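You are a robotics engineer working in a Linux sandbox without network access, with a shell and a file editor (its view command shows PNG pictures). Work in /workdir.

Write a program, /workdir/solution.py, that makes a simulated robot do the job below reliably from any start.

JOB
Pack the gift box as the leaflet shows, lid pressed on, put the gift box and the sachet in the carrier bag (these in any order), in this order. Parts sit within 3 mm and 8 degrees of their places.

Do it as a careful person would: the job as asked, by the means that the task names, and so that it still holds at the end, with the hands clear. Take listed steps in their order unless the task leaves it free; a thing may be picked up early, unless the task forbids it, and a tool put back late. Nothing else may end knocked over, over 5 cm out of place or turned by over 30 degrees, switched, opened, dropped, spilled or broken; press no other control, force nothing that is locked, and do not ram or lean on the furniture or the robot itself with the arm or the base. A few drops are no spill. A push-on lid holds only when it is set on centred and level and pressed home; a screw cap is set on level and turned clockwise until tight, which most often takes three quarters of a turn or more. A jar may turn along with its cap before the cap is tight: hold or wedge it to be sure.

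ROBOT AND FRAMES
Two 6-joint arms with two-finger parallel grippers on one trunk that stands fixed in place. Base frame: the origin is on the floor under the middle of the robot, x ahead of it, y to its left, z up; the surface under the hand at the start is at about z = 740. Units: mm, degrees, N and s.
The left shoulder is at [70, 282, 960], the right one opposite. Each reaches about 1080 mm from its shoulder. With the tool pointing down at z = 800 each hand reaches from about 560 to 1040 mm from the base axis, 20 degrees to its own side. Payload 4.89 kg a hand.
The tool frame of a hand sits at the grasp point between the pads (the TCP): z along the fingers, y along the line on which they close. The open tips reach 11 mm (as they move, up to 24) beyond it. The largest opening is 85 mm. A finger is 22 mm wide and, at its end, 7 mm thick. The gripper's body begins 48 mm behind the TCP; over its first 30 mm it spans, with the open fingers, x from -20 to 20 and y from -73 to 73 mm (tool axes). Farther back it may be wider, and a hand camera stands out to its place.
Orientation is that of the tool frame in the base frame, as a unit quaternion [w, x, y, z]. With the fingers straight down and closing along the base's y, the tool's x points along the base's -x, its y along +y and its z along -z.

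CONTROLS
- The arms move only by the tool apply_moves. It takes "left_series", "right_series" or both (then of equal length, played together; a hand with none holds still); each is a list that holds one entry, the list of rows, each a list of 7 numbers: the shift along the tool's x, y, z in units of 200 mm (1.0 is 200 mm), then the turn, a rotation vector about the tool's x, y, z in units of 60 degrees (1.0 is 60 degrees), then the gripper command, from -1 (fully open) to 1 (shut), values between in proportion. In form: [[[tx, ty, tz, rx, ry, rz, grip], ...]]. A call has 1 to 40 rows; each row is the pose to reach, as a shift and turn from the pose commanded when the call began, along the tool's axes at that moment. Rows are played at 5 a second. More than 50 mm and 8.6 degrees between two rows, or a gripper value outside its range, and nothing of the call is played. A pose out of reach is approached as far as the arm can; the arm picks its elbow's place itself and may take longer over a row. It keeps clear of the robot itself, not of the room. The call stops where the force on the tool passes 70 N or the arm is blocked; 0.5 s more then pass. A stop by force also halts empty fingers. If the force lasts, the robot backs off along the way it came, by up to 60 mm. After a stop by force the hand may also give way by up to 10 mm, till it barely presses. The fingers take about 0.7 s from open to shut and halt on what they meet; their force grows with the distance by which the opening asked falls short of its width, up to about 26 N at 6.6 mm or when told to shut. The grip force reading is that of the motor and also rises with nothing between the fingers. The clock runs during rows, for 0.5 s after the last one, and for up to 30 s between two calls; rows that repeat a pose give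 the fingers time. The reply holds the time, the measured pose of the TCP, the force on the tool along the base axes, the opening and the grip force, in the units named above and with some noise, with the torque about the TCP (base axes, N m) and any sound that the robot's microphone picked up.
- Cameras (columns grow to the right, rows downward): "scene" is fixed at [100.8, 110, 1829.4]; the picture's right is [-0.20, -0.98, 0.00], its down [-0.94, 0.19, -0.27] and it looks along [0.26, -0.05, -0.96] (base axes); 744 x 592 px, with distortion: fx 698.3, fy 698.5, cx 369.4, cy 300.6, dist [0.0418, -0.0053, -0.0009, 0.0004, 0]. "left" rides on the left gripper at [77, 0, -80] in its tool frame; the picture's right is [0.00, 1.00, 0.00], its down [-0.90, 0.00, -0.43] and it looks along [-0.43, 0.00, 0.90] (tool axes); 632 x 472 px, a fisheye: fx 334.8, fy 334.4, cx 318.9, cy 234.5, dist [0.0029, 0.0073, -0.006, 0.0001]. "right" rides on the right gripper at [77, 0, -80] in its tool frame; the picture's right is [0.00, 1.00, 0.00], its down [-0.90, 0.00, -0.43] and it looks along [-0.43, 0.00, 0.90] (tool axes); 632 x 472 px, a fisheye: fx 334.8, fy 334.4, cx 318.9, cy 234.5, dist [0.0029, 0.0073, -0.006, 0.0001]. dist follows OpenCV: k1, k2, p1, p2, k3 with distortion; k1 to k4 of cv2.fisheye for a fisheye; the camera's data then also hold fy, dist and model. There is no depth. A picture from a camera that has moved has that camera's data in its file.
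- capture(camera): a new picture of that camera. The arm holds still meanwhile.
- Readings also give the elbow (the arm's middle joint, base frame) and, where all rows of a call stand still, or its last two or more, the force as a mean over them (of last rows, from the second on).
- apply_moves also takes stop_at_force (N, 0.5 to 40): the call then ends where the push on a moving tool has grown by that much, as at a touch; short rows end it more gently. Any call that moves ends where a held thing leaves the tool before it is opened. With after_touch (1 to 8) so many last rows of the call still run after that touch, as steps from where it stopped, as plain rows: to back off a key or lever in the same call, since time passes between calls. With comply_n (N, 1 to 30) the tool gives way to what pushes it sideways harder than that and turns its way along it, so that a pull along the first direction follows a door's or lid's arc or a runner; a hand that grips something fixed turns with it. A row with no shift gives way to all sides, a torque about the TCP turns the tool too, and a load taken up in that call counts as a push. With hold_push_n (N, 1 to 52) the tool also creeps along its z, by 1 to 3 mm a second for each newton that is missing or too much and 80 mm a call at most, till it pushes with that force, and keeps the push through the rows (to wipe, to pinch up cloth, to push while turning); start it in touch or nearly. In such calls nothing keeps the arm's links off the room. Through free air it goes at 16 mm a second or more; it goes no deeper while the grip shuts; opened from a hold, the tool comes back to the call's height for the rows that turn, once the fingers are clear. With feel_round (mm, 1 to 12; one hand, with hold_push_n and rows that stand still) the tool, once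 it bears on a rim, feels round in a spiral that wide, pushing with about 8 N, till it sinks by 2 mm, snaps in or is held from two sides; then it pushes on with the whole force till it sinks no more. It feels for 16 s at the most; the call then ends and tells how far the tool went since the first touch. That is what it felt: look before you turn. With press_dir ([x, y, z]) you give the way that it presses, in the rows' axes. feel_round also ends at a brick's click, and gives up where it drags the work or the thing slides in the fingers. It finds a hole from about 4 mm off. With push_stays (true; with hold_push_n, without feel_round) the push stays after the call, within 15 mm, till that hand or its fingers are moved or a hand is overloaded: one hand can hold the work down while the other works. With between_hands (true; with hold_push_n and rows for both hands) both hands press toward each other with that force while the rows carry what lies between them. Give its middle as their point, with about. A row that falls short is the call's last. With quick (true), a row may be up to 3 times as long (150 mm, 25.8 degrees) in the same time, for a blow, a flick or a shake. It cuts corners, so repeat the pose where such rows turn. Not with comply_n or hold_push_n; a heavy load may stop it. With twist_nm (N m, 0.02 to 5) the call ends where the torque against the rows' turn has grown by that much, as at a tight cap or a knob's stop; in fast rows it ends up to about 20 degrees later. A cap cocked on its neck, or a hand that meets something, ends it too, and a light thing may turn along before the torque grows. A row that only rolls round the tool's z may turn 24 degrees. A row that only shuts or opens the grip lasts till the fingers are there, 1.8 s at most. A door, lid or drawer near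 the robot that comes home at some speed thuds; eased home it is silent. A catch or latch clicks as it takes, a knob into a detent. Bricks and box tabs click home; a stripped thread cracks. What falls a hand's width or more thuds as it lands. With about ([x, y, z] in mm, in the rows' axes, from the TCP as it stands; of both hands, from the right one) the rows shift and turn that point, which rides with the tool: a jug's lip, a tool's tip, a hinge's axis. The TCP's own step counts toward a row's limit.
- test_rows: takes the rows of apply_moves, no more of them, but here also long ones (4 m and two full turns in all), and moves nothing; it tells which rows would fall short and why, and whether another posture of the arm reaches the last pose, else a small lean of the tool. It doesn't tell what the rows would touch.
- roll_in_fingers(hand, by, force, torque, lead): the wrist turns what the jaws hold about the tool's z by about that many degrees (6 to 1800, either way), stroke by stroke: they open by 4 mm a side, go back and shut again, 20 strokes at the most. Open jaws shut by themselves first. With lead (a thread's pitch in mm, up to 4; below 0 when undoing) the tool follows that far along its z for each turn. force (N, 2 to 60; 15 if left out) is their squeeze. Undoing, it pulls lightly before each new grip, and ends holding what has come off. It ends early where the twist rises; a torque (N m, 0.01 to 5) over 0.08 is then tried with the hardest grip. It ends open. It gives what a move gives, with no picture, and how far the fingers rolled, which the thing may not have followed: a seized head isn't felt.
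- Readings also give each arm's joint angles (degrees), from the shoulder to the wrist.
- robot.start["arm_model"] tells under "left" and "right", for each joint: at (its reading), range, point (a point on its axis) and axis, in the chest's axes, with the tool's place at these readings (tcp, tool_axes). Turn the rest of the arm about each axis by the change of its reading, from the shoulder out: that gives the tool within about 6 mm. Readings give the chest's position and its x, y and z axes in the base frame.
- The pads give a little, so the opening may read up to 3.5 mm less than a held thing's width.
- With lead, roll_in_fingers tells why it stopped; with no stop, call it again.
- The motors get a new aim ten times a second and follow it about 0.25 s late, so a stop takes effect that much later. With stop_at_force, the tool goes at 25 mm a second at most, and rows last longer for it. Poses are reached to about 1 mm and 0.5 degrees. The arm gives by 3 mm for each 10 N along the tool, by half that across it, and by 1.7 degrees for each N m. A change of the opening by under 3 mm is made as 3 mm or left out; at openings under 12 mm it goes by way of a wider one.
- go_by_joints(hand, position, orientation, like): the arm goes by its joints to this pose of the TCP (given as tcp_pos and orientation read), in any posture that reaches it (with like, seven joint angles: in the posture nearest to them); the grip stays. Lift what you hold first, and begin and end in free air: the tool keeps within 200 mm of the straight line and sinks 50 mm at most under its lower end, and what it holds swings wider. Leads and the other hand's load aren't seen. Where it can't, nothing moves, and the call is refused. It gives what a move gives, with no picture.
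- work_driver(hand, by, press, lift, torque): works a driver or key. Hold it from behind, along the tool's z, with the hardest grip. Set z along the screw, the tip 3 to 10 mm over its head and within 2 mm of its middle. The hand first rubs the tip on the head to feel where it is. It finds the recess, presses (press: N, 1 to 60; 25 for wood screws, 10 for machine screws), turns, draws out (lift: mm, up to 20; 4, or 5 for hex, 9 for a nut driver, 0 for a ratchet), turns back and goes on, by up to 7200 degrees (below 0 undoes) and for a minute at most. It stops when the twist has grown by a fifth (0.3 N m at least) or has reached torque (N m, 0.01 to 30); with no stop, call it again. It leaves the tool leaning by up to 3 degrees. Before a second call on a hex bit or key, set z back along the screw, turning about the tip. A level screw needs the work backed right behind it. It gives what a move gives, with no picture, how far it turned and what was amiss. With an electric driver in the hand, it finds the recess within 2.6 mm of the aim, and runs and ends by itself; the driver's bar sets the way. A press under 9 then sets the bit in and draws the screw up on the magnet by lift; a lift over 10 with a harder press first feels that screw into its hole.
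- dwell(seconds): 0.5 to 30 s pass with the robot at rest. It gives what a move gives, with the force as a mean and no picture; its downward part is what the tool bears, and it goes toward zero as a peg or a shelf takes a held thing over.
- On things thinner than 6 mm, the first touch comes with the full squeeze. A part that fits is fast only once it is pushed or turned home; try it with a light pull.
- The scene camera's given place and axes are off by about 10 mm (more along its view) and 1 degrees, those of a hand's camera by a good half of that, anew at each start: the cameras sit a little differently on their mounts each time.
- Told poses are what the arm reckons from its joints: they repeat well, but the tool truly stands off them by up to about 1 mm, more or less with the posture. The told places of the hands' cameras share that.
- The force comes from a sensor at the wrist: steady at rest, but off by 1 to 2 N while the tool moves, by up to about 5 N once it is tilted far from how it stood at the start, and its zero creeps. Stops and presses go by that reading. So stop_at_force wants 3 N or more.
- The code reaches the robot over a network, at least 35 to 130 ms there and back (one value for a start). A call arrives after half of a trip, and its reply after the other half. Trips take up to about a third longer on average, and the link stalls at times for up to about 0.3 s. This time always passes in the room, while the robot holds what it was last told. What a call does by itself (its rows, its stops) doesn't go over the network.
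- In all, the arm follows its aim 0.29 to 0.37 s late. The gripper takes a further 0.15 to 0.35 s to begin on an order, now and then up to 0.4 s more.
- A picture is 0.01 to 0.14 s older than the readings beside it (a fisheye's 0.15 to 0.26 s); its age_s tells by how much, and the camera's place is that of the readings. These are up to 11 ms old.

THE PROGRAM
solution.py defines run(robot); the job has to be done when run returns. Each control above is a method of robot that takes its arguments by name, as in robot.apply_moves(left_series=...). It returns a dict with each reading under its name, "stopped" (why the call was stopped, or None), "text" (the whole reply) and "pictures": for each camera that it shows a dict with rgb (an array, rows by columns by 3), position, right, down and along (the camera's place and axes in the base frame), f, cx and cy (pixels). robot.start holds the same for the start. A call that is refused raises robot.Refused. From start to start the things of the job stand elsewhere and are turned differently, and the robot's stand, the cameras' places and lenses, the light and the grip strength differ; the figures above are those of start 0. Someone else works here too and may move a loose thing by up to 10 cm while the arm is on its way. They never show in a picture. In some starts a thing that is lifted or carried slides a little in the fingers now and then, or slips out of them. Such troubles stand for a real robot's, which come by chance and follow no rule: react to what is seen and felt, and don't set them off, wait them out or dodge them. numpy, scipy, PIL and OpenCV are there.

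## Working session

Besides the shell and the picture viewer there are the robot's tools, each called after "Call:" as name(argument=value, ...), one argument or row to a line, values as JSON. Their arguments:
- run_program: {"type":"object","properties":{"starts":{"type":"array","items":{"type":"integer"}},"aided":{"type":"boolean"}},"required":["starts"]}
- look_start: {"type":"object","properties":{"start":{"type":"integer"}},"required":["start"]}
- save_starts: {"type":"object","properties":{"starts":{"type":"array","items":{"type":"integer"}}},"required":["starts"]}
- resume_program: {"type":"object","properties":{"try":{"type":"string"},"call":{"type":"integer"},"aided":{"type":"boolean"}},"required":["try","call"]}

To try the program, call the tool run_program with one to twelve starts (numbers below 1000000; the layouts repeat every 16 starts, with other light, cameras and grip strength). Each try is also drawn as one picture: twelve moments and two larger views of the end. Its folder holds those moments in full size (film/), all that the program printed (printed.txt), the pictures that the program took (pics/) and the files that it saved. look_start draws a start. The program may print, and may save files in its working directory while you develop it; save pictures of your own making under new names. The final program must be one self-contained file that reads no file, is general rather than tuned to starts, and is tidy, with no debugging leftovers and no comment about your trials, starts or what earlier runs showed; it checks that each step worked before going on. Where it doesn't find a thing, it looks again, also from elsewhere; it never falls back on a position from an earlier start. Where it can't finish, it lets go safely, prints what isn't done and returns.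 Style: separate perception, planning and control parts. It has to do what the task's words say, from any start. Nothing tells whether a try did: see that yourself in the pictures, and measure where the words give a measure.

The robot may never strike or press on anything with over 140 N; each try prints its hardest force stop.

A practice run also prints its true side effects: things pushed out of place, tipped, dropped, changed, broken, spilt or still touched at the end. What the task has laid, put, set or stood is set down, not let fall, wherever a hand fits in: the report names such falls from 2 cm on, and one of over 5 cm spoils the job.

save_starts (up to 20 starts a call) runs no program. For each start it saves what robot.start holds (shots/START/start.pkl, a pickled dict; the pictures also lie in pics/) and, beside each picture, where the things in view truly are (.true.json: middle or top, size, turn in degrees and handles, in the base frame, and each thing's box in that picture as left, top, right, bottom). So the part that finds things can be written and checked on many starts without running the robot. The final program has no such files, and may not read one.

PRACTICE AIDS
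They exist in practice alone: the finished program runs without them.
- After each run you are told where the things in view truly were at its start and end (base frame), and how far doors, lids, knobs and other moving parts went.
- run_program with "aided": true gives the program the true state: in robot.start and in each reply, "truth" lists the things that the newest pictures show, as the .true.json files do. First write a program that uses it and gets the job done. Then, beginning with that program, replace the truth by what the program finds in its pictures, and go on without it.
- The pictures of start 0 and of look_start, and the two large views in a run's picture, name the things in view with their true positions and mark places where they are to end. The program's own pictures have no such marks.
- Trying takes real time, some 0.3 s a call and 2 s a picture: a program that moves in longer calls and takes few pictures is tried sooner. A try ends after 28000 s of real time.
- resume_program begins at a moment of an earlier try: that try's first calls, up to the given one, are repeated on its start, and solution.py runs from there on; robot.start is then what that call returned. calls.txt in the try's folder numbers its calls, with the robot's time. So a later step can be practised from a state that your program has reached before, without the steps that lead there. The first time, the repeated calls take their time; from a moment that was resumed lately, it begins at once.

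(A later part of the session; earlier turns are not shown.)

```bash
cd /workdir && cat dev/p4*.py dev/p5*.py
```

```text
# ---- What is known of the table ------------------------------------------------------

MAT_TOP = TABLE_TOP + 6
HOLDER = Block(shift(-55, -10, 11), np.array([17.0, 9.0, 8.0]))


class World:
    """The things and where they were last seen; the packed parts count as part of the box."""

    def __init__(self):
        self.shapes, self.poses = dict(SHAPES), {}
        self.packed, self.last_seen = [], {}
        self.side_wall = None

    def set_packed(self, names):
        self.packed = list(names)
        self.shapes["box"] = SHAPES["shut box"] if "lid" in names else box_shape(self.packed)
        for name in names:
            self.poses.pop(name, None)

    def where(self, name):
        if name not in self.poses:
            raise Trouble(f"the {name} is not to be seen")
        return self.poses[name]

    def forget(self, name):
        if name in self.poses:
            self.last_seen[name] = self.poses.pop(name)[:3, 3]

    def likely_place(self, name):
        return self.last_seen.get(name, carry(self.poses["mat"], HOLDER.T[:3, 3]) if name == "tag" else None)

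    def solids(self, name):
        return [solid.moved(self.poses[name]) for solid in self.shapes[name].solids] if name in self.poses else []

    def blocks(self, but=()):
        """Everything that stands on the table."""
        return [solid for name in self.poses if name not in (*but, "mat") for solid in self.solids(name)]

    def beside_mat(self, x, y, z=0.0):
        return np.array([*(self.poses["mat"][:2, 3] + (x, y)), z])

    def fixtures(self):
        """The table, the mat with the tag's holder, the walls and the shelf, placed from what was seen."""
        fixed = [block((-100, -1500, 0), (1500, 1500, TABLE_TOP))]
        if "mat" not in self.poses:
            return fixed
        x, y, _ = self.beside_mat(0, 0)
        back = self.poses["leaflet"][0, 3] if "leaflet" in self.poses else x + 215
        side = y - 670 if self.side_wall is None else self.side_wall
        if "leaflet" not in self.poses:
            fixed.append(Block(self.leaflet_at(215, -140), SHAPES["leaflet"].size / 2 + (100, 0, 0)))
        if "bag" not in self.poses:
            fixed.append(block((x - 70, y - 600, 0), (x + 110, y - 285, 975)))
        return fixed + self.solids("mat") + [
            HOLDER.moved(self.poses["mat"]), block((back + 117, -1500, 0), (1500, 1500, 2500)),
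            block((back - 92, -1500, 1275), (1500, 1500, 2500)), block((x - 200, -1500, 0), (1500, side, 2500)),
            block((x - 200, y + 450, 0), (1500, 1500, 830))]

    def areas(self, near=None):
        """Where to search, in turn: round a place, on the mat, and on all of the table."""
        x, y, _ = self.beside_mat(0, 0)
        table = np.array([(x - 185, x + 320), (y - 640, y + 430)])
        wishes = [[(x - 140, x + 140), (y - 270, y + 270)], table]
        if near is not None:
            wishes[:0] = [[(c - reach, c + reach) for c in near[:2]] for reach in (60, 220)]
        return [np.clip(wish, table[:, :1], table[:, 1:]) for wish in wishes]

    def on_mat(self, points):
        """How far points are inside the mat's edge."""
        return (SHAPES["mat"].size / 2 - np.abs(carry(inverse(self.poses["mat"]), points)))[..., :2].min(axis=-1)

    def level_rests(self, name, T):
        """The poses near T in which the thing rests flat on the mat or on the table."""
        shape = self.shapes[name]
        up = max((A[:3, :3] @ up for A in (T @ S for S in shape.symmetries) for up, _ in shape.rests), key=lambda up: up[2])
        level = pose(T[:3, 3], raising(up)[:3, :3] @ T[:3, :3])
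        inside = self.on_mat(T[:3, 3])
        lifts = [floor - shape.lowest(level) for floor, near in ((MAT_TOP, inside > -8), (TABLE_TOP, inside < 8)) if near]
        return [shift(z=lift) @ level for lift in lifts if angle(up, Z) < 20 and abs(lift) < 8]

    def refit(self, name, views, slack=4.0):
        """Makes a thing's pose exact from new views; False if it is not seen where it was."""
        shape, guess = self.shapes[name], self.poses[name]
        blocks = self.blocks(but=[name])
        tilt = float(np.clip(300 / shape.size.max(), 3, 8))
        best = max((fit_shape(views, shape, guess, [slack, slack, 2, tilt, tilt, 5], (2 * slack, 4, 3, 2, 1.5), blocks,
                              start=nudged(guess, np.array([0, 0, 0, *lean, 0])))
                    for lean in [(0, 0), (tilt, 0), (-tilt, 0), (0, tilt), (0, -tilt)]), key=lambda fit: fit.support)
        flats = [fit_shape(views, shape, level, [slack, slack, 0.3, 0.05, 0.05, 5], (5, 3, 2, 1.5), blocks)
                 for level in self.level_rests(name, best.T) or self.level_rests(name, guess)]
        LOG(name, "refit", len(views), [round(f.support, 2) for f in [best] + flats], end=" ")
        inside = self.on_mat(carry(best.T, shape.corners))
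        leeway = 0.06 if inside.min() < 3 and inside.max() > -3 else 0.2
        best = max([fit for fit in flats if fit.support > best.support - leeway] or [best], key=lambda fit: fit.support)
        LOG(best.count, "col %.2f" % colour_match(views, shape, best.T, blocks), "moved", pose_error(best.T, guess)[:3], "err", ERR(name, best.T), "tilt %.1f" % angle(best.T[:3, 2], Z))
        if not convincing(best, views, shape, blocks):
            return False
        self.poses[name] = best.T
        return True

    def gone(self, name, view):
        """True if a view looks at a thing's place and does not show it there."""
        fit = fit_shape([view], self.shapes[name], self.poses[name], [0.5] * 6, (2.5, 1.5), self.blocks(but=[name]))
        LOG(name, "newest %.2f" % fit.support, fit.count)
        return fit.count > 25 and fit.support < 0.4

    def find(self, name, views, areas, floors=(TABLE_TOP + 3,)):
        """Searches the areas in turn for a thing; True if it was found."""
        self.poses.pop(name, None)
        for area, floor in itertools.product(areas, floors):
            fit = search(views, self.shapes[name], area, floor, self.blocks())
            if fit:
                self.poses[name] = fit.T
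                self.refit(name, views)
                return True
        return False

    def seat_error(self, name, views):
        """How far a part is seen to be from its place in the box, in mm and degrees; None if it is not seen there."""
        box, shape = self.poses["box"], self.shapes[name]
        blocks = [blind.moved(box) for blind in self.shapes["box"].blinds] * (name != "lid")
        if name == "insert":
            blocks = [block((-95, -29, -9), (95, 29, 7)).moved(box)]
        fit = fit_shape(views, shape, box @ PLACES[name], [2, 2, 3, 3, 3, 3], (5, 4, 2.5, 1.5), blocks)
        LOG(name, "SEAT", pose_error(inverse(box) @ fit.T, PLACES[name]), "s %.2f" % fit.support, fit.count, "col %.2f" % colour_match(views, shape, fit.T, blocks))
        return apart(fit.T, box @ PLACES[name]) if convincing(fit, views, shape, blocks) else None

    def fit_fixture(self, name, views, starts, reaches):
        """Fits the mat or the leaflet, which stand square on the table, from the best of some starts."""
        slack = [30, 30, 0.5, 0.1, 0.1, 3]
        blocks = self.blocks(but=[name])
        fit = max((fit_shape(views, SHAPES[name], T, slack, reaches, blocks) for T in starts), key=lambda fit: fit.support)
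        fit = fit_shape(views, SHAPES[name], fit.T, slack, (5, 3, 2, 1.5), blocks)
        LOG(name, "fixture %.2f" % fit.support, fit.T[:3, 3], heading(fit.T[:3, 0]), ERR(name, fit.T))
        if fit.support > 0.35:
            self.poses[name] = fit.T

    def find_mat(self, views):
        fit = search(views, SHAPES["mat"], [(200, 750), (-350, 450)], TABLE_TOP, yaws=range(-99, -80, 2), support=0.3)
        if not fit:
            raise Trouble("the mat is not in view")
        self.poses["mat"] = SHAPES["mat"].resting(Z, heading(fit.T[:3, 0]), (*fit.T[:2, 3], TABLE_TOP))

    def leaflet_at(self, x, y):
        return SHAPES["leaflet"].resting(SHAPES["leaflet"].rests[0][0], -90, self.beside_mat(x, y, TABLE_TOP))


# ======================================================================================
# Planning
# ======================================================================================

# ---- The arm and the room it needs ---------------------------------------------------

SIDES = {"left": 1, "right": -1}
UPPER_ARM, FOREARM = 425.0, 392.0
ARM_RADII = np.array([50.0, 62, 62, 62, 55, 58, 62, 72])


@dataclass
class Posture:
    points: np.ndarray
    shoulder: np.ndarray
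    bearing: float
    roll: float


def posture(side, T):
    """Points along the arm, its bearing and the wrist's roll for a tool pose; None if out of reach."""
    sign, tool_x, tool_z = SIDES[side], T[:3, 0], T[:3, 2]
    base, wrist3 = np.array([60.0, 420.0 * sign, 960.0]), T[:3, 3] - 242 * tool_z
    radius = np.linalg.norm((wrist3 - base)[:2])
    bearing = heading(wrist3 - base) + sign * np.degrees(np.arcsin(134 / max(radius, 134)))
    across = turn(Z, bearing)[:3, 1]
    link = unit(np.cross(tool_z, across))
    wrist2 = wrist3 - 100 * link
    wrist1 = wrist2 + 127 * sign * across
    span = np.linalg.norm(wrist1 - base)
    roll = sign * heading([-link @ tool_x, np.cross(link, tool_x) @ tool_z])
    if radius < 190 or not 170 < span < 800 or abs(tool_z @ across) > 0.9:
        return None
    along, line = (UPPER_ARM ** 2 - FOREARM ** 2 + span ** 2) / (2 * span), unit(wrist1 - base)
    elbow = base + along * line + np.sqrt(UPPER_ARM ** 2 - along ** 2) * np.cross(line, across)
    points = np.array([wrist3 + 45 * tool_z, wrist3, wrist2, *np.linspace(wrist1, elbow, 5)])
    return Posture(points, base - 138 * sign * across, bearing, roll)


def arm_blocks(side, T):
    """The room that an arm takes, with the distance that the other arm has to keep."""
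    arm = posture(side, T)
    base = np.array([60.0, 420.0 * SIDES[side], 960.0])
    elbow = arm.points[-1] + arm.shoulder - base
    return [block((-90, -120, -330), (140, 120, 60)).moved(T), rod(arm.points[3], arm.points[-1], 90),
            rod(arm.shoulder + 90 * unit(arm.shoulder - elbow), elbow, 110), rod(base - 300 * Z, base + 110 * Z, 110)]


@functools.cache
def gripper_skin(opening):
    """Points on the gripper, and the extra room that each needs; the finger ends come first."""
    parts = finger_blocks(opening)
    ends = np.vstack([part.skin(6) for part in parts[:4]])
    rest = np.vstack([part.skin(14) for part in parts[4:] + PALM + CAMERA_HOUSING])
    return np.vstack([ends, rest]), np.concatenate([np.zeros(len(ends)), np.full(len(rest), 3.0)])


def skin_of(blocks):
    return np.vstack([np.zeros((0, 3))] + [part.skin(10) for part in blocks])


def clearance(side, T, opening, blocks, load=skin_of([])):
    """The least distance of the arm, the gripper and its load from the blocks; negative if out of reach."""
    arm = posture(side, T)
    if arm is None or abs(arm.roll) > 170:
        return -1e3
    skin, extra = gripper_skin(round(opening))
    points = np.vstack([carry(T, skin), carry(T, load), arm.points])
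    extra = np.concatenate([extra, np.zeros(len(load)), ARM_RADII])
    return min((part.distance(points) - extra).min() for part in blocks)


def eased(start, end, step, spin=None):
    """Poses on a straight line that start and end gently; step is the most mm for a row."""
    between, degrees = orientation_path(start, end, spin)
    length = np.linalg.norm(end[:3, 3] - start[:3, 3])
    count = int(np.ceil(max(length / step, degrees / 7.5, 1e-3) * 1.5))
    t = np.arange(1, count + 1) / count
    return [pose(start[:3, 3] + s * (end[:3, 3] - start[:3, 3]), between(s)) for s in t * t * (3 - 2 * t)]


def path_through(side, stops, step):
    """Poses from stop to stop; the wrist goes the way round that its joint allows."""
    path = []
    for start, end in zip(stops, stops[1:]):
        a, b = posture(side, start), posture(side, end)
        spin = b.bearing - a.bearing + SIDES[side] * (b.roll - a.roll) if a and b else None
        if max(apart(start, end)) > 0.05:
            path += eased(start, end, step, spin)
    return path or stops[-1:]


def at_height(T, z):
    return pose((*T[:2, 3], z), T[:3, :3])


# ---- Grasps --------------------------------------------------------------------------

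@dataclass(eq=False)
class Grasp:
    """The tool's pose in a thing's frame, the width held, and the openings to come with, to hold and to let go."""
    T: np.ndarray
    width: float
    opening: float
    squeeze: float
    release: float
    cost: float = 0.0


def grasp_at(point, yaw, width, opening, squeeze, release, lean=0, depth=0.0):
    """A grasp whose tips go some depth past a point; with no lean it comes from the thing's top."""
    T = tool_down(point, yaw, lean) @ shift(z=depth - tip_reach(width))
    return Grasp(T, width, opening, squeeze, release, 0.1 * abs(depth - 5) * bool(lean))


def leaning_grasps(point, yaw, width, opening, depths):
    """Grasps from all sides round one closing line, to stand up or turn what has toppled."""
    leans = [sign * lean for lean in (30, 45, 60, 90, 120, 135, 150) for sign in (1, -1)] + [180]
    return [grasp_at(point, yaw, width, opening, width - 5, min(width + 12, opening), lean, depth)
            for lean in leans for depth in depths]


POT_GRASPS = [grasp_at((0, 0, 6.5), 0, 34, 52, 29, 44)]
# The grasps that fit the room at a thing's final place. The card lid bears only a light squeeze.
SEATING_GRASPS = {
    "insert": [grasp_at((-2.75, 0, -1), yaw, 9.5, 28, 0, 24) for yaw in (90, -90)],
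    "face cream": POT_GRASPS,
    "clay mask": POT_GRASPS,
    "night cream": POT_GRASPS,
    "soap": [grasp_at((0, 0, 6.5), 0, 32, 50, 27, 42)],
    "tag": [grasp_at((0, 0, 12), 0, 2, 16, 0, 12.5)],
    "lid": [grasp_at((-10, 0, 2), 0, 58, 72, 55.2, 68)],
    "box": [grasp_at((0, 0, 3.5), 0, 58, 76, 54.5, 65)],
    "sachet": [grasp_at((0, 0, 30.5), 0, 2.5, 34, 0, 13)],
}
OTHER_GRASPS = {name: leaning_grasps((0, 0, 0), 0, 34, 52, [5]) for name in ("face cream", "clay mask", "night cream")}
OTHER_GRASPS["soap"] = (leaning_grasps((0, 0, 0), 0, 32, 48, [4, -4]) + leaning_grasps((0, 0, 0), 90, 16, 32, [4])
                        + [grasp_at((0, 0, 6.5), 90, 16, 32, 11, 28)])
OTHER_GRASPS["sachet"] = leaning_grasps((0, 0, -26), 90, 76.5, WIDEST, [6, 0])


@dataclass
class Hold:
    """A pose of a thing at which one hand has room for one grasp."""
    T: np.ndarray
    cost: float


@dataclass
class Transfer:
    """One carry of a thing; it is final if it ends at the thing's goal."""
    side: str
    grasp: Grasp
    start: np.ndarray
    end: np.ndarray
    cost: float
    final: bool


def links(start, end, extra=0.0, final=False):
    """The carries between two sets of holds."""
    return [Transfer(side, grasp, hold.T, end[side, grasp].T, hold.cost + end[side, grasp].cost + extra, final)
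            for (side, grasp), hold in start.items() if (side, grasp) in end]


def cheapest(transfers):
    return min((transfer.cost for transfer in transfers), default=np.inf)


HOVER = 75.0
SAFE_HEIGHT = 880.0


class Planner:
    """Finds routes, viewpoints and carries in the world as it is known."""

    def __init__(self, world):
        self.world = world

    def parking(self, side):
        if side == "left":
            return tool_down((270, 690, 1080))
        wall = self.world.side_wall
        return tool_down((310, -330 if wall is None else min(wall + 230, -300), 1070))

    def obstacles(self, side, but=()):
        other = "right" if side == "left" else "left"
        return self.world.fixtures() + self.world.blocks(but) + arm_blocks(other, self.parking(other))

    def routes(self, side, start, end, opening, load):
        """Free ways from pose to pose, the shortest first: to some height, across, and on to the end."""
        blocks, skin = self.obstacles(side), skin_of(load)
        tight = min(8, *(clearance(side, T, opening, blocks, skin) for T in (start, end))) - 1
        lowest = max(min(start[2, 3], end[2, 3]), 0 if load else SAFE_HEIGHT)
        heights = [lowest + rise for rise in (0, 20, 45, 75, 110, 150, 200, 250) if not rise or lowest + rise < 1100]
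        middle = self.world.beside_mat(-40, -40) if "mat" in self.world.poses else np.array([380.0, 0, 0])

        def free(stops, need):
            return all(clearance(side, T, opening, blocks, skin) >= need for T in path_through(side, stops, 35))

        for wanted, detour, height in itertools.product((18, tight), (False, True), heights):
            up, down = (at_height(T, height if detour else max(height, T[2, 3])) for T in (start, end))
            halfway = path_through(side, [up, down], 45)
            across = [up, *[pose(middle + height * Z, halfway[len(halfway) // 2][:3, :3])] * detour, down]
            if free([start, up], tight) and free([down, end], tight) and free(across, wanted):
                yield [start, *across, end]

    def viewpoint(self, side, target, yaw, pitch, distance, load):
        """A free pose from which the camera sees the target, or None."""
        blocks, skin = self.obstacles(side), skin_of(load)
        for farther, swing in itertools.product((0, 40, 90), (0, 20, -20)):
            T = tool_down((0, 0, 0), yaw + swing, pitch)
            T[:3, 3] = target - carry(T, CAMERA_MOUNT[:3, 3] + (distance + farther) * unit([-0.3, 0, 0.95]))
            if T[2, 3] > 850 and clearance(side, T, WIDEST, blocks, skin) > 18:
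                return T
        return None

    def grip_room(self, side, T, grasp, blocks, above=40.0):
        """The clearance for coming to a tool pose, shutting there, and lifting."""
        room = np.inf
        for A, opening in ((T, grasp.opening), (T, grasp.width), (T @ shift(z=-30), grasp.opening),
                           (T @ shift(z=-HOVER), grasp.opening), (shift(z=above) @ T, grasp.width)):
            if room > 0:
                room = min(room, clearance(side, A, opening, blocks))
        return room

    def holds(self, poses, grasps, but, above=40.0, liking=lambda T: 0.0):
        """For each hand and grasp, the best of some equal poses of a thing."""
        found = {}
        for side in SIDES:
            blocks = self.obstacles(side, but)
            for T, grasp in itertools.product(poses, grasps):
                tool = T @ grasp.T
                lean, arm = angle(tool[:3, 2], -Z), None
                if lean < 63 and abs(tool[2, 1]) < 0.4:
                    arm = posture(side, tool)
                if arm is None:
                    continue
                crossing = max(0.0, -SIDES[side] * tool[1, 3] - 100)
                cost = (grasp.cost / 2 + (lean / 45) ** 2 + (arm.roll / 160) ** 4 + abs(arm.roll) / 400
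                        + (crossing / 250) ** 2 + liking(tool))
                if (side, grasp) in found and found[side, grasp].cost < cost:
                    continue
                room = self.grip_room(side, tool, grasp, blocks, above)
                cost += (max(0.0, 12 - room) / 8) ** 2
                if room > 1.5 and ((side, grasp) not in found or cost < found[side, grasp].cost):
                    found[side, grasp] = Hold(T, cost)
        return found

    def resting_holds(self, name, T, but=()):
        poses = [T @ S for S in self.world.shapes[name].symmetries]
        return self.holds(poses, SEATING_GRASPS[name] + OTHER_GRASPS.get(name, []), [name, *but])

    def seat_holds(self, name):
        """Holds at a part's place in the box; pots and soap best with the camera over the empty end."""
        box = self.world.poses["box"]
        poses = [box @ flip @ PLACES[name] for flip in self.world.shapes["box"].symmetries]
        if name != "insert":
            poses.append(poses[0] @ turn(Z, 180))
        side_liked = box[:3, 0] * (name in OTHER_GRASPS)
        return self.holds(poses, SEATING_GRASPS[name], [name, "box"], 90, lambda tool: -0.5 * tool[:3, 0] @ side_liked)

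    def free_spots(self, name, shun=None):
        """A few places on the mat with the most room round them."""
        reach = np.linalg.norm(self.world.shapes[name].size[:2]) / 2
        grid = np.array([self.world.beside_mat(x, y, MAT_TOP) for x in range(-120, 121, 15) for y in range(-240, 241, 15)])
        grid = grid[self.world.on_mat(grid) > min(reach + 15, 70)]
        blocks = self.world.blocks(but=[name]) + [HOLDER.moved(self.world.poses["mat"])] + list(shun or [])
        room = np.min([part.distance(grid + 12 * Z) for part in blocks], axis=0) - reach
        merit = np.where(room > 8, np.minimum(room, 70) - 0.1 * np.linalg.norm(grid[:, :2] - (450, 0), axis=1), -np.inf)
        spots = []
        while len(spots) < 3 and np.isfinite(merit.max()):
            spots.append(grid[merit.argmax()])
            merit[np.linalg.norm(grid - spots[-1], axis=1) < 70] = -np.inf
        return spots

    def stages(self, name, shun=None):
        """Holds at free spots, with the thing upright or, if it has other grasps, lying."""
        shape = self.world.shapes[name]
        rests = shape.rests[:2 if name in OTHER_GRASPS else 1]
        poses = [shape.resting(up, yaw, spot) for spot in self.free_spots(name, shun) for up, period in rests
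                 for yaw in range(0, (360 if up[2] < 0.9 else period) or 1, 45)]
        blocks = self.world.blocks(but=[name]) + [HOLDER.moved(self.world.poses["mat"])]
        skin = skin_of(shape.solids)
        return [self.resting_holds(name, T) for T in poses
                if min(part.distance(carry(T, skin)).min() for part in blocks) > 10]

    def transfers(self, name, start, goal, direct=True):
        """The first carries of the ways from some holds to others, the best first; by way of the mat if need be."""
        found = links(start, goal, final=True) if direct else []
        if not found and start and goal:
            stages = self.stages(name)
            to_go = [cheapest(links(stage, goal)) for stage in stages]
            for _ in range(2):
                to_go = [min(to_go[k], *(cheapest(links(stage, other, 4 + cost)) for other, cost in zip(stages, to_go)))
                         for k, stage in enumerate(stages)]
            found = [transfer for stage, cost in zip(stages, to_go) if np.isfinite(cost)
                     for transfer in links(start, stage, cost)]
        return sorted(found, key=lambda transfer: transfer.cost)
```

```bash
cd /workdir && cat dev/p6*.py
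```

```text
# ======================================================================================
# Control
# ======================================================================================

def as_rows(base, poses, grip):
    """Rows for apply_moves or test_rows; the turns run on smoothly past half a turn."""
    rows, last = [], np.zeros(3)
    for T in poses:
        relative = inverse(base) @ T
        turning = rotation_vector(relative)
        last = min((turning, turning - 360 * unit(turning)), key=lambda v: np.linalg.norm(v - last))
        rows.append([*map(float, relative[:3, 3] / 200), *map(float, last / 60), grip])
    return rows


class Hand:
    """One arm with its gripper and its camera."""

    def __init__(self, robot, side, readings):
        self.robot, self.side, self.readings = robot, side, readings
        self.camera = Camera()
        self.snapped = False
        self.grip = float(np.clip(1 - 2 * self.opening / WIDEST, -1, 1))

    @property
    def T(self):
        w, x, y, z = self.readings[self.side + "_orientation"]
        return pose(self.readings[self.side + "_tcp_pos"], Rotation.from_quat([x, y, z, w]).as_matrix())

    @property
    def opening(self):
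        return float(self.readings[self.side + "_opening"])

    @property
    def squeeze(self):
        return float(self.readings[self.side + "_gripper_force"])

    def _send(self, rows, **options):
        """Plays rows; True if a force stopped them."""
        try:
            reply = self.robot.apply_moves(**{self.side + "_series": [rows]}, **options)
        except self.robot.Refused as refusal:
            raise Trouble(f"a move was refused: {refusal}") from refusal
        self.readings.update({key: value for key, value in reply.items() if key != "pictures"})
        self.snapped |= "snap" in reply["text"]
        if reply["stopped"] and "left the tool" in reply["stopped"]:
            raise Trouble("what the hand held has slipped out")
        return bool(reply["stopped"])

    def _play(self, poses, **options):
        while poses:
            base, count = self.T, 1
            while count < min(40, len(poses)) and apart(base, poses[count])[1] < 150:
                count += 1
            if self._send(as_rows(base, poses[:count], self.grip), **options):
                return True
            if apart(self.T, poses[count - 1])[0] > 12:
                raise Trouble("the arm fell short of its aim")
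            poses = poses[count:]
        return False

    def in_reach(self, path):
        rows = as_rows(self.T, path, self.grip)
        try:
            reply = self.robot.test_rows(**{self.side + "_series": [rows[::-(len(rows) // 40 + 1)][::-1]]})
        except self.robot.Refused:
            return False
        return "every row is in reach" in reply["text"]

    def follow(self, path):
        """Moves through free air."""
        if self._play(path + path[-1:]):
            raise Trouble("the arm met something on its way")

    def glide(self, T, step=20.0):
        self.follow(path_through(self.side, [self.T, T], step))

    def feel(self, T, force, step=2.0):
        """Goes slowly to T, or till something pushes back with that force; returns the way left."""
        start = self.T
        between, degrees = orientation_path(start, T)
        count = int(np.ceil(max(apart(start, T)[0] / step, degrees / 3, 1)))
        line = [pose(start[:3, 3] + s * (T - start)[:3, 3], between(s)) for s in np.arange(1, count + 1) / count]
        self._play(line + [T], stop_at_force=force)
        return apart(self.T, T)[0]

    def press(self, force):
        """Pushes along the fingers for a moment."""
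        self._send([[0.0] * 6 + [self.grip]] * 10, hold_push_n=force)

    def fingers(self, opening):
        grip = float(np.clip(1 - 2 * opening / WIDEST, -1, 1))
        if grip != self.grip or abs(self.opening - opening) > 3:
            self.grip = grip
            self._send([[0.0] * 6 + [grip]] * 2)

    def borne(self):
        """The downward force on the tool while it stands still."""
        self._send([[0.0] * 6 + [self.grip]] * 4)
        return -float(self.readings[self.side + "_ft_force"][2])

    def look(self):
        picture = self.robot.capture(camera=self.side)["pictures"][self.side]
        return View(picture, self.camera, self.opening)


@dataclass
class Load:
    """What the working hand holds, with its pose in the tool frame and its weight."""
    name: str
    grasp: Grasp
    T: np.ndarray
    weight: float = 0.0


class Skills:
    """Looking, taking and putting down with one hand at a time, while the other is parked."""

    def __init__(self, robot, world):
        readings = {key: value for key, value in robot.start.items() if key != "pictures"}
        self.hands = {side: Hand(robot, side, readings) for side in SIDES}
        self.hand = self.hands["left"]
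        self.world, self.planner = world, Planner(world)
        self.load = None

    # ---- Moving

    def leave_start(self):
        """Brings both hands down, clear of the shelf, and out to their sides."""
        for side, hand in self.hands.items():
            x, y, _ = hand.T[:3, 3]
            hand.follow(path_through(side, [hand.T, tool_down((min(x, 360), y, 1060)), self.planner.parking(side)], 45))

    def load_blocks(self, tool=np.eye(4)):
        return [solid.moved(tool @ self.load.T) for solid in self.world.shapes[self.load.name].solids] if self.load else []

    def travel(self, T):
        hand = self.hand
        routes = self.planner.routes(hand.side, hand.T, T, hand.opening, self.load_blocks())
        for stops in itertools.islice(routes, 8):
            path = path_through(hand.side, stops, 32 if self.load else 45)
            if hand.in_reach(path):
                hand.follow(path)
                self.check_load()
                return
        raise NoWay(f"there is no free way for the {hand.side} hand")

    def reaches(self, T):
        """Whether the robot itself finds that the working hand can come down to a pose."""
        above = shift(z=90) @ T
        return self.hand.in_reach(path_through(self.hand.side, [self.hand.T, above, T], 60))

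    def park(self):
        self.travel(self.planner.parking(self.hand.side))

    def use(self, side):
        if side != self.hand.side:
            self.park()
            self.hand = self.hands[side]

    def back_off(self):
        """After trouble: notes whether the load is still there, and draws the hand out of contact."""
        hand = self.hand
        if self.load and not self.holding():
            self.load = None
        if hand.T[2, 3] < SAFE_HEIGHT:
            hand.feel(shift(z=40) @ hand.T if self.load else hand.T @ shift(z=-60), 8, 5)

    # ---- Looking

    def look_from(self, sights):
        """Views of targets, given with yaw, pitch and distance, as far as the hand has room."""
        views = []
        for sight in sights:
            T = self.planner.viewpoint(self.hand.side, *sight, self.load_blocks())
            if T is not None:
                with contextlib.suppress(NoWay):
                    self.travel(T)
                    views.append(self.look())
        return views

    def look(self):
        view = self.hand.look()
        view.load = self.load_blocks(view.tool)
        return view

    def look_aside(self, target, tool):
        """One view of a target from across the direction of a tool pose."""
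        yaw, now = lean_and_yaw(tool)[1], lean_and_yaw(self.hand.T)[1]
        for side_yaw in sorted((wrap(yaw + 90), wrap(yaw - 90)), key=lambda a: abs(a - now)):
            views = self.look_from([(target, side_yaw, -15, 200)])
            if views:
                return views
        return []

    def measure(self, name, views):
        if not self.world.refit(name, views) or self.world.gone(name, views[-1]):
            self.world.forget(name)
            raise Trouble(f"the {name} is not where it was")

    def measure_load(self, view):
        """Sees how the load sits between the fingers; it can only shift and turn along the pads."""
        load, shape = self.load, self.world.shapes[self.load.name]
        if load.name != "tag":
            view.load = []
            fit = fit_shape([view], shape, view.tool @ load.T, [3, 0.5, 1.5, 1, 5, 1], axes=view.tool[:3, :3])
            LOG(load.name, "in hand", pose_error(inverse(view.tool) @ fit.T, load.T), "s %.2f" % fit.support, fit.count)
            if fit.support > 0.4:
                load.T = inverse(view.tool) @ fit.T
            view.load = self.load_blocks(view.tool)

    # ---- Taking and putting down

    def holding(self):
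        width = self.load.grasp.width
        return self.hand.squeeze > 3 and max(width - 6, 0.8) < self.hand.opening < width + 4

    def check_load(self):
        if self.load and not self.holding():
            raise Trouble(f"the {self.load.name} is not in the hand")

    def pick(self, name, transfer):
        world, grasp = self.world, transfer.grasp
        world.poses[name] = transfer.start
        self.use(transfer.side)
        hand = self.hand
        views = self.look_aside(transfer.start[:3, 3], transfer.start @ grasp.T)
        if views:
            self.measure(name, views)
        hand.fingers(grasp.opening)
        self.travel(world.poses[name] @ grasp.T @ shift(z=-HOVER))
        views.append(self.look())
        self.measure(name, views)
        self.check_room(name, grasp)
        hand.glide(world.poses[name] @ grasp.T @ shift(z=-30))
        views.append(self.look())
        self.measure(name, views)
        self.check_room(name, grasp)
        unladen = hand.borne()
        if hand.feel(world.poses[name] @ grasp.T, 6, 4) > 3.5:
            raise Trouble(f"the fingers met something on their way round the {name}")
        hand.fingers(grasp.squeeze)
        if hand.squeeze < 6:
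            hand.fingers(grasp.squeeze - 3)
        wanted = inverse(grasp.T)
        error = pose_error(inverse(hand.T) @ world.poses[name], wanted) * (1, 0, 1, 0, 1, 0)
        self.load = Load(name, grasp, nudged(wanted, error))
        world.forget(name)
        if not self.holding():
            self.load = None
            hand.fingers(grasp.opening)
            raise Trouble(f"the fingers did not get hold of the {name}")
        hand.glide(shift(z=25) @ hand.T, 10)
        self.load.weight = hand.borne() - unladen
        LOG(name, "lifted, weight %.2f" % self.load.weight, "error", error)
        self.check_load()

    def check_room(self, name, grasp):
        blocks = self.planner.obstacles(self.hand.side, [name])
        if self.planner.grip_room(self.hand.side, self.world.poses[name] @ grasp.T, grasp, blocks) < 0:
            raise Trouble(f"there is no room to take the {name} this way")

    def let_go(self, retreat=55.0):
        """Opens the fingers and draws back along them; returns where the load was left."""
        hand, load = self.hand, self.load
        left_at = hand.T @ load.T
        self.load = None
        hand.fingers(load.grasp.release)
        hand.glide(hand.T @ shift(z=-retreat), 12)
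        return left_at

    def press_down(self, point, forces):
        """Presses on a point with the shut finger tips, harder till it snaps; returns how high it stayed."""
        hand = self.hand
        home = tool_down(point + tip_reach(0) * Z, lean_and_yaw(hand.T)[1])
        hand.glide(shift(z=max(20.0, hand.T[2, 3] - home[2, 3])) @ home)
        hand.fingers(0)
        hand.glide(shift(z=16) @ home)
        hand.feel(shift(z=-3) @ home, 4)
        for force in forces:
            if not hand.snapped:
                hand.press(force)
        height = hand.T[2, 3] - home[2, 3]
        hand.glide(shift(z=50) @ home)
        return height

    def set_down(self, place):
        """Stands the load on a free place of the mat."""
        hand, name = self.hand, self.load.name
        self.travel(shift(z=25) @ place @ inverse(self.load.T))
        self.measure_load(self.look())
        hand.glide(shift(z=10) @ place @ inverse(self.load.T))
        if hand.feel(shift(z=-8) @ place @ inverse(self.load.T), 3.5) > 18:
            raise Trouble(f"something is in the way of the {name}")
        self.let_go()
        self.world.poses[name] = place
```

```bash
cd /workdir && cat dev/p7*.py dev/dbg.py dev/brief.sh dev/lib.py
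```

```text
# ======================================================================================
# The job
# ======================================================================================

LOOSE_THINGS = ["box", "insert", "lid", "sachet", "clay mask", "night cream", "soap", "face cream", "tag"]
# How far a part sinks from the first rim that it could meet to its place.
SINKING = {"insert": 14.0, "lid": 34.0}
PECKS = [(0, 0), (0, 0), (1.2, 0), (-1.2, 0), (0, 1.2), (0, -1.2), (2.4, 0), (-2.4, 0)]
LID_FREE_AT = 7.5
BAG_FLOOR, BAG_END = -59.5, 116.5
BOX_IN_BAG = shift(-19, 0, BAG_FLOOR + 25.5)
ABOVE_BAG = 190.0


class Job:
    """The steps of the job in their order; each is checked, and tried again after trouble."""

    def __init__(self, robot):
        self.world = World()
        self.skills = Skills(robot, self.world)
        self.planner = self.skills.planner
        self.bagged = {}
        self.calibrated = set()
        self.failures = collections.Counter()

    def run(self):
        steps = [("find the things", self.survey)]
        steps += [(f"pack the {name}", functools.partial(self.pack, name)) for name in PLACES]
        steps += [("put the box into the bag", self.bag_box), ("put the sachet into the bag", self.bag_sachet)]
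        self.skills.leave_start()
        while steps and self.persist(*steps[0]):
            steps.pop(0)
        self.withdraw()
        print("Not done: " + ", ".join(title for title, _ in steps) if steps else "The job is done.")

    def persist(self, title, step, tries=7):
        for attempt in range(tries):
            try:
                LOG("=====", title, attempt)
                if attempt:
                    self.skills.back_off()
                    self.look_again(attempt)
                step()
                return True
            except Trouble as trouble:
                print(f"Trying to {title}: {trouble}.")
                LOG("TROUBLE", trouble)
        return False

    def withdraw(self):
        """Puts down what is still held and takes the hands clear."""
        skills = self.skills
        with contextlib.suppress(Trouble):
            skills.back_off()
            if skills.load:
                self.put_aside()
        with contextlib.suppress(Trouble):
            skills.park()

    # ---- Finding the things

    def survey(self):
        world, skills = self.world, self.skills
        if "left" not in self.calibrated:
            skills.use("left")
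            views = []
            for y in (330, 190, 50, -90):
                skills.travel(tool_down((360, y, 1000), -90, 15))
                views.append(skills.look())
            balance_colours(skills.hand.camera, views, [(250, 600), (-100, 350)])
            world.find_mat(views)
            for name in ("box", "insert"):
                if not world.find(name, views, world.areas()):
                    raise Trouble(f"the {name} is not in view")
            self.calibrate("left", views)
            world.fit_fixture("mat", views, [world.poses["mat"]], (12, 8))
            self.find_leaflet()
            self.look_again(0)
        self.calibrate("right")
        self.find_bag()

    def calibrate(self, side, views=()):
        """Learns where a hand's camera truly sits, from five sides of the box and the insert."""
        world, skills, sign = self.world, self.skills, SIDES[side]
        if side in self.calibrated:
            return
        skills.use(side)
        names = ["insert", "box"]
        middle = np.mean([world.where(name)[:3, 3] for name in names], axis=0)
        sights = [(-50, 0, 80, 10, 240), (0, 60, 0, 15, 210), (0, -60, 0, -20, 260), (30, 0, -85, -10, 190),
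                  (-70, 0, -85, 15, 290)]
        around = skills.look_from([(middle + (x, y, 0), yaw * sign, pitch, far) for x, y, yaw, pitch, far in sights])
        camera = skills.hand.camera
        if len(around) < 4:
            raise Trouble("there is no room to look at the box from all sides")
        balance_colours(camera, around, [(c - 150, c + 150) for c in world.beside_mat(0, 0)[:2]])
        level = [SHAPES[name].resting(Z, heading(world.poses[name][:3, 0]), (*world.poses[name][:2, 3], MAT_TOP))
                 for name in names]
        poses = calibrate(camera, [*views, *around], [(SHAPES[name], T) for name, T in zip(names, level)])
        LOG("calibrated", side, pose_error(camera.correction, np.eye(4)), np.zeros(1), camera.gain, poses and [ERR(n, T) for n, T in zip(names, poses)])
        if not poses:
            raise Trouble("the pictures of the box and the insert do not agree")
        world.poses.update(zip(names, poses))
        camera.margin = 2.0
        self.calibrated.add(side)

    def find_leaflet(self):
        """The leaflet is in the hands' way and tells where the wall is; unseen, it is taken to be near."""
        world, skills = self.world, self.skills
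        views = []
        for y in (-100, 60):
            with contextlib.suppress(NoWay):
                skills.travel(pose(world.beside_mat(30, y, 1000)) @ turn(Y, -35) @ tool_down((0, 0, 0), -90, 10))
                views.append(skills.look())
        if views:
            starts = [world.leaflet_at(x, y) for x in range(190, 320, 40) for y in range(-320, 90, 40)]
            world.fit_fixture("leaflet", views, starts, (25, 14, 7))

    def find_bag(self):
        world, skills = self.world, self.skills
        skills.use("right")
        guess = world.last_seen.get("bag", world.beside_mat(15, -430))
        target = np.array([*(world.poses["bag"][:2, 3] if "bag" in world.poses else guess[:2]), TABLE_TOP + 80])
        views = skills.look_from([(target, 90, 25, 330), (target + (0, 60, 0), 90, 30, 300), (target + (0, 40, 0), -90, -5, 330)])
        if not ("bag" in world.poses and world.refit("bag", views)) and not world.find("bag", views, world.areas(target)[1:2]):
            raise Trouble("the bag is not in view")
        if world.poses["bag"][1, 0] < 0:
            world.poses["bag"] = world.poses["bag"] @ turn(Z, 180)
        if world.side_wall is None:
            world.side_wall = world.poses["bag"][1, 3] - 262

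    def missing(self):
        held = [self.skills.load.name] if self.skills.load else []
        return [name for name in LOOSE_THINGS if name not in (*self.world.poses, *self.world.packed, *self.bagged, *held)]

    def look_again(self, attempt):
        """Looks over the table, checks each thing's place and searches for those that are gone."""
        world, skills = self.world, self.skills
        if "left" not in self.calibrated:
            return
        swing = 25 * (attempt % 3) * (-1) ** attempt
        sights = [(world.beside_mat(x, y, MAT_TOP), yaw + swing, pitch, 310) for x, y, yaw, pitch in
                  [(0, -130, -90, 15), (0, 40, -90, 10), (20, 230, -90, 10), (40, 220, 0, -5), (0, -60, 0, 0), (40, 150, 80, 5)]]
        views = []
        for side in sorted(self.calibrated, key=lambda side: side != skills.hand.side)[:1 if skills.load else 2]:
            skills.use(side)
            views += skills.look_from(sights)
            for name in LOOSE_THINGS:
                if name in world.poses and not world.refit(name, views):
                    world.forget(name)
            for name in self.missing():
                world.find(name, views, world.areas(world.likely_place(name)))
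            if not self.missing():
                break

    # ---- Carrying

    def bring(self, name, goal):
        """Takes a thing and, if need be, sets it down on the way; returns the carry that ends at the goal."""
        world, skills, planner = self.world, self.skills, self.planner
        if skills.load and skills.load.name != name:
            self.put_aside()
        for _ in range(5):
            if skills.load:
                start = {(skills.hand.side, skills.load.grasp): Hold(skills.hand.T @ skills.load.T, 0.0)}
            else:
                start = planner.resting_holds(name, world.where(name))
            transfer = self.choose(name, start, goal())
            if not transfer:
                self.make_room(name, goal)
                continue
            if not skills.load:
                self.failures[name, transfer.side, transfer.grasp] += 1
                skills.pick(name, transfer)
                self.failures[name, transfer.side, transfer.grasp] -= 1
            if transfer.final:
                return transfer
            skills.set_down(transfer.end)
        raise Trouble(f"there is no way to bring the {name} to its place")

    def choose(self, name, start, goal):
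        """The best first carry from some holds to others that the robot itself finds in reach."""
        skills = self.skills

        def dislike(transfer):
            return (transfer.cost + 0.3 * (transfer.side != skills.hand.side)
                    + 0.7 * self.failures[name, transfer.side, transfer.grasp])

        for direct in (True, False):
            transfers = sorted(self.planner.transfers(name, start, goal, direct), key=dislike)
            LOG(name, "transfers", [(t.side, round(float(t.cost), 1), t.final) for t in transfers[:4]])
            for transfer in transfers[:40]:
                key = transfer.side, transfer.grasp
                if key not in start:
                    continue
                skills.use(transfer.side)
                if not skills.load and not skills.reaches(transfer.start @ transfer.grasp.T):
                    del start[key]
                elif skills.reaches(transfer.end @ transfer.grasp.T):
                    return transfer
                elif transfer.final:
                    del goal[key]
        return None

    def make_room(self, name, goal):
        raise Trouble(f"there is no room to take the {name}")

    def put_aside(self):
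        skills = self.skills
        start = {(skills.hand.side, skills.load.grasp): Hold(skills.hand.T @ skills.load.T, 0.0)}
        transfers = [transfer for stage in self.planner.stages(skills.load.name) for transfer in links(start, stage)]
        if not transfers:
            raise Trouble(f"there is no free place for the {skills.load.name}")
        skills.set_down(min(transfers, key=lambda transfer: transfer.cost).end)

    # ---- Packing

    def pack(self, name):
        world, skills = self.world, self.skills
        world.where("box")
        transfer = self.bring(name, lambda: self.planner.seat_holds(name))
        place = inverse(world.poses["box"]) @ transfer.end
        skills.hand.snapped = False
        self.lower_into_box(name, place)
        skills.let_go(30 if name == "lid" else 55)
        if name == "lid":
            height = skills.press_down(carry(world.poses["box"] @ place, 20.5 * Z), (8, 12, 17, 23))
            LOG("snapped", skills.hand.snapped, "height %.1f" % height)
        skills.hand.fingers(70)
        if name == "insert" and place[0, 0] < 0:
            world.poses["box"] = world.poses["box"] @ turn(Z, 180)
        error = world.seat_error(name, [skills.look()])
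        if name == "lid":
            world.poses["box"] = world.poses["box"] @ shift(z=16.5)
        world.set_packed(world.packed + [name])

    def lower_into_box(self, name, place):
        """Aims the load by sight and lowers it by feel; where it meets a rim, tries a little to one side."""
        world, skills, hand = self.world, self.skills, self.skills.hand
        sinking = SINKING.get(name, 24.0)

        def aim(x, y, z):
            return world.poses["box"] @ shift(x, y, z) @ place @ inverse(skills.load.T)

        toward_robot = -np.sign(world.poses["box"][0, 1])
        looks = [(75 * toward_robot, 36), (40 * toward_robot, 14)] if name == "lid" else [(0, 55), (0, 6)]
        for attempt, (x, y) in enumerate(PECKS):
            views = []
            for aside, above in looks * (attempt < 2):
                (hand.glide if views else skills.travel)(aim(0, aside, sinking + above))
                views.append(skills.look())
                skills.measure_load(views[-1])
                skills.measure("box", views)
            for _ in range(2):
                hand.glide(aim(x, y, sinking + (8 if name == "lid" else 3)), 15)
            LOG("aim error", pose_error(hand.T, aim(x, y, sinking + (8 if name == "lid" else 3))))
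            short = hand.feel(aim(x, y, -4), 4.5) - 4
            LOG(name, "PECK", attempt, "short %.1f" % short)
            skills.check_load()
            if short < (LID_FREE_AT if name == "lid" else 5.0):
                return
            hand.glide(aim(x, y, sinking + 6), 10)
        self.put_aside()
        raise Trouble(f"the {name} does not go into its place")

    # ---- Bagging

    def lower_into_bag(self, name, place, tolerance):
        world, skills = self.world, self.skills
        if skills.load and "bag" not in world.poses:
            self.put_aside()
        if not skills.load:
            self.find_bag()

        def goal():
            poses = [world.where("bag") @ place @ flip for flip in world.shapes[name].symmetries]
            holds = [self.planner.holds([T], SEATING_GRASPS[name], [name, "bag"], ABOVE_BAG) for T in poses]
            if name == "box":
                return next(h for T, h in zip(poses, holds) if (T @ SEATING_GRASPS[name][0].T)[1, 0] > 0)
            return self.planner.holds(poses, SEATING_GRASPS[name], [name, "bag"], ABOVE_BAG)

        transfer = self.bring(name, goal)
        hand, place = skills.hand, inverse(world.poses["bag"]) @ transfer.end

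        def aim(z):
            return shift(z=z) @ world.poses["bag"] @ place @ inverse(skills.load.T)

        skills.travel(shift(x=-110) @ aim(ABOVE_BAG + 75))
        skills.measure("bag", [skills.look()])
        skills.travel(aim(ABOVE_BAG))
        skills.measure_load(skills.look())
        for _ in range(2):
            hand.glide(aim(ABOVE_BAG))
        short = hand.feel(aim(-6), 3.5, 4) - 6
        LOG(name, "BAG short %.1f" % short)
        if short > tolerance:
            hand.glide(aim(ABOVE_BAG), 10)
            raise Trouble(f"the {name} met something on its way into the bag")
        skills.check_load()

    def bag_box(self):
        world, skills = self.world, self.skills
        self.lower_into_bag("box", BOX_IN_BAG, 6)
        self.bagged["box"] = inverse(world.poses["bag"]) @ skills.let_go(32)
        skills.hand.fingers(0)
        skills.hand.glide(at_height(skills.hand.T, 1010), 15)

    def bag_sachet(self):
        world, skills = self.world, self.skills
        gap = (self.bagged["box"][0, 3] + 95 + BAG_END) / 2
        self.lower_into_bag("sachet", shift(gap, 0, BAG_FLOOR + 47.5) @ turn(Z, 90), 12)
        self.bagged["sachet"] = inverse(world.poses["bag"]) @ skills.let_go(60)
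        skills.hand.glide(at_height(skills.hand.T, 1010), 15)
        skills.hand.fingers(WIDEST)
        skills.look()
        self.find_bag()


def run(robot):
    Job(robot).run()

# ---- development hooks ----
import pickle as _pk, time as _tm
np.set_printoptions(precision=2, suppress=True, linewidth=170)
_LOG = open('log.txt', 'w'); _N = [0, 0]; _T0 = _tm.time()
_TRUE = {}
_NAMES = {'gift box': 'box', 'black box insert': 'insert', 'mini face cream pot': 'face cream', 'mini clay mask pot': 'clay mask', 'mini night cream pot': 'night cream', 'pink guest soap': 'soap', 'small thank-you tag': 'tag', 'gold box lid': 'lid', 'sachet': 'sachet', 'carrier bag': 'bag', 'gift kit board': 'mat', 'gift box leaflet': 'leaflet'}
def LOG(*a, **k):
    print(*a, file=_LOG, flush=True, **k)
def ERR(name, T):
    return (T[:3, 3] - _TRUE[name]['centre']).round(1) if name in _TRUE else T[:3, 3].round(1)
class _Spy:
    def __init__(s, r): s.r = r; s.start = r.start; s.Refused = r.Refused; s.last = dict(r.start)
    def __getattr__(s, name):
        def call(**kw):
            _N[0] += 1
            rep = getattr(s.r, name)(**kw)
            for t in rep.get('truth') or []:
                n = _NAMES.get(t['name'], t['name'])
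                if n in _TRUE and np.linalg.norm(np.subtract(t['centre'], _TRUE[n]['centre'])) > 3 and t['centre'][2] < 800 and _TRUE[n]['centre'][2] < 800: LOG('TRUTH', n, _TRUE[n]['centre'], '->', t['centre'], t.get('tilt'))
                _TRUE[n] = t
            if name == 'capture':
                c = kw['camera']; p = dict(rep['pictures'][c]); rgb = np.asarray(p.pop('rgb'))
                p['png'] = cv2.imencode('.png', rgb)[1]
                _pk.dump({'pic': p, 'opening': s.last.get(c + '_opening'), 'side': c, 'truth': rep.get('truth')}, open('v%03d.pkl' % _N[0], 'wb'))
                LOG('#%d' % _N[0], 'capture', c)
            elif name == 'test_rows':
                if 'every row' not in rep['text']: LOG('#%d' % _N[0], 'test', rep['text'][:200])
            else:
                s.last.update(rep)
                h = 'left' if 'left_series' in kw or kw.get('hand') == 'left' else 'right'
                extra = [l for l in rep['text'].split('\n') if not l.startswith(('left', 'right', 'chest', 'clock')) or 'short' in l]
                LOG('#%d' % _N[0], 't%.1f' % rep['clock'], h, {k: v for k, v in kw.items() if 'series' not in k} or '', rep[h + '_tcp_pos'], 'F', rep[h + '_ft_force'], 'w', rep[h + '_opening'], rep[h + '_gripper_force'], rep['stopped'] or '', extra or '')
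            return rep
        return call
_run = run
def run(robot):
    try: _run(_Spy(robot))
    finally: LOG('real', round(_tm.time() - _T0))
#!/bin/sh
# brief.sh run_dir : key lines only
grep -E "TROUBLE|PECK|snapped|BAG|SEAT|calibrat|heard|real|left the tool|blocked" runs/$1/log.txt | sed -E 's/^(#[0-9]+) t[0-9.]+ (left|right) /\1 \2/; s/stopped in row.*(left the tool|blocked).*/\1/' | cut -c1-${2:-130}
import glob, pickle, json, sys, time, os
src = ''.join(open(f).read() for f in sorted(glob.glob('/workdir/dev/p[0-9]*_*.py')))
exec(compile(src, 'sol', 'exec'), globals())
np.set_printoptions(precision=2, suppress=True, linewidth=170)
NAMES = {'gift box': 'box', 'black box insert': 'insert', 'mini face cream pot': 'face cream', 'mini clay mask pot': 'clay mask', 'mini night cream pot': 'night cream', 'pink guest soap': 'soap', 'small thank-you tag': 'tag', 'gold box lid': 'lid', 'sachet': 'sachet', 'carrier bag': 'bag'}
def truth_of(s):
    out = {}
    for c in ('scene', 'left', 'right'):
        for t in json.load(open(f'/workdir/shots/{s % 16}/pics/000_{c}.true.json'))['things']:
            if t['name'] in NAMES: out.setdefault(NAMES[t['name']], t)
    return out
def tpose(t): return pose(t['centre']) @ turn(Z, t.get('yaw', -90))
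def toolpose(st, h):
    q = st[h + '_orientation']; return pose(st[h + '_tcp_pos'], Rotation.from_quat(list(q[1:]) + [q[0]]).as_matrix())
def loadview(f, cam, w=85):
    d = pickle.load(open(f, 'rb'))
    if 'png' in d['pic']: d['pic']['rgb'] = cv2.imdecode(d['pic']['png'], 1)
    v = View(d['pic'], cam[d['side']] if isinstance(cam, dict) else cam, d.get('opening', w)); v.rgb = d['pic']['rgb']; v.truth = d.get('truth'); v.side = d.get('side'); return v
def overlay(view, items, scale=3, size=None, centre=None, gamma=0.8, blocks=()):
    im = cv2.resize((255 * np.clip(view.raw / 255, 0, 1) ** gamma).astype(np.uint8)[..., ::-1].copy(), None, fx=scale, fy=scale, interpolation=cv2.INTER_CUBIC)
    for shape, T in items:
        e = find_edges(view, shape, T, 1.5, blocks)
        for uv, w, o in zip(view.pixels(e.points), e.weight / e.expected, e.offset):
            cv2.circle(im, tuple(int(round(x * 4)) for x in (uv + 0.5) * scale - 0.5), 4, (0, 255, 0) if w > 0.3 and abs(o) < 1 else (0, 0, 255), -1, shift=2)
    if size:
        c = (view.pixels(items[0][1][:3, 3]) if centre is None else np.array(centre)) * scale
        im = cv2.getRectSubPix(im, size, (float(c[0]), float(c[1])))
    return im
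def mosaic(ims, cols, f='/tmp/a.png'):
    ims = list(ims)
    while len(ims) % cols: ims.append(ims[0] * 0)
    cv2.imwrite(f, np.vstack([np.hstack(ims[k:k + cols]) for k in range(0, len(ims), cols)]))
def survey_dir(s): return glob.glob(f'/workdir/runs/0[01][09]_start{s}')[0]
def survey(s, cams=None):
    cams = cams or {'left': Camera(), 'right': Camera()}
    V = [loadview(f, cams) for f in sorted(glob.glob(survey_dir(s) + '/v*.pkl'))]
    tr = {}
    for v in V:
        for t in v.truth:
            tr.setdefault({**NAMES, 'gift kit board': 'mat', 'gift box leaflet': 'leaflet'}.get(t['name'], t['name']), t)
    return cams, V[:7], V[7:], tr
def calibrated(s):
    c = pickle.load(open('/workdir/dev/cal_survey.pkl', 'rb'))[s]
    return survey(s, {h: Camera(T, margin=2) for h, T in c.items()})
def true_pose(n, t):
    T = tpose(t)
    if n == 'mat': T[2, 3] = 743
    if n == 'leaflet': T = shift(-23, 0, 1) @ T @ turn(X, 60)
    return T
QUIET = [True]
def LOG(*a, **k):
    if not QUIET[0]: print(*a, **k)
def ERR(name, T): return T[:3, 3].round(1)
def true_world(s):
    """World from the survey pictures of start s (16..31)."""
    f = f'/workdir/dev/world{s}.pkl'
    w = World()
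    if not os.path.exists(f):
        cams, VL, VR, tr = calibrated(s)
        balance_colours(cams['left'], VL[:4], [(250, 600), (-100, 350)])
        for n in ('mat', 'leaflet'): w.poses[n] = true_pose(n, tr[n])
        w.poses['bag'] = true_pose('bag', tr['bag'])
        for n in ['box', 'insert', 'lid', 'sachet', 'clay mask', 'night cream', 'soap', 'face cream', 'tag']:
            assert w.find(n, VL, w.areas(tr[n]['centre'])[(1 if n in ('box', 'insert', 'lid', 'sachet') else 0):]), n
        pickle.dump(w.poses, open(f, 'wb'))
    w.poses = pickle.load(open(f, 'rb')); w.side_wall = w.poses['bag'][1, 3] - 262
    return w
def run_cams(d):
    """Cameras as calibrated in a run's log."""
    import re
    cams = {'left': Camera(), 'right': Camera()}
    for l in open(d + '/log.txt'):
        if l.startswith('calibrated'):
            a = [np.array(x.split(), float) for x in re.findall(r'\[([-\d\.\s]+)\]', l)[:3]]
            cams[l.split()[1]] = Camera(pose(a[0][:3], twist(a[0])[:3, :3]), a[2], 2.0)
    return cams
def run_views(d, nums, cams=None):
    cams = cams or run_cams(d)
    return [loadview(f'{d}/v{n:03d}.pkl', cams) for n in nums]
def truths(V):
    tr = {}
    for v in V:
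        for t in v.truth or []:
            tr[{**NAMES, 'gift kit board': 'mat', 'gift box leaflet': 'leaflet'}.get(t['name'], t['name'])] = t
    return tr
```

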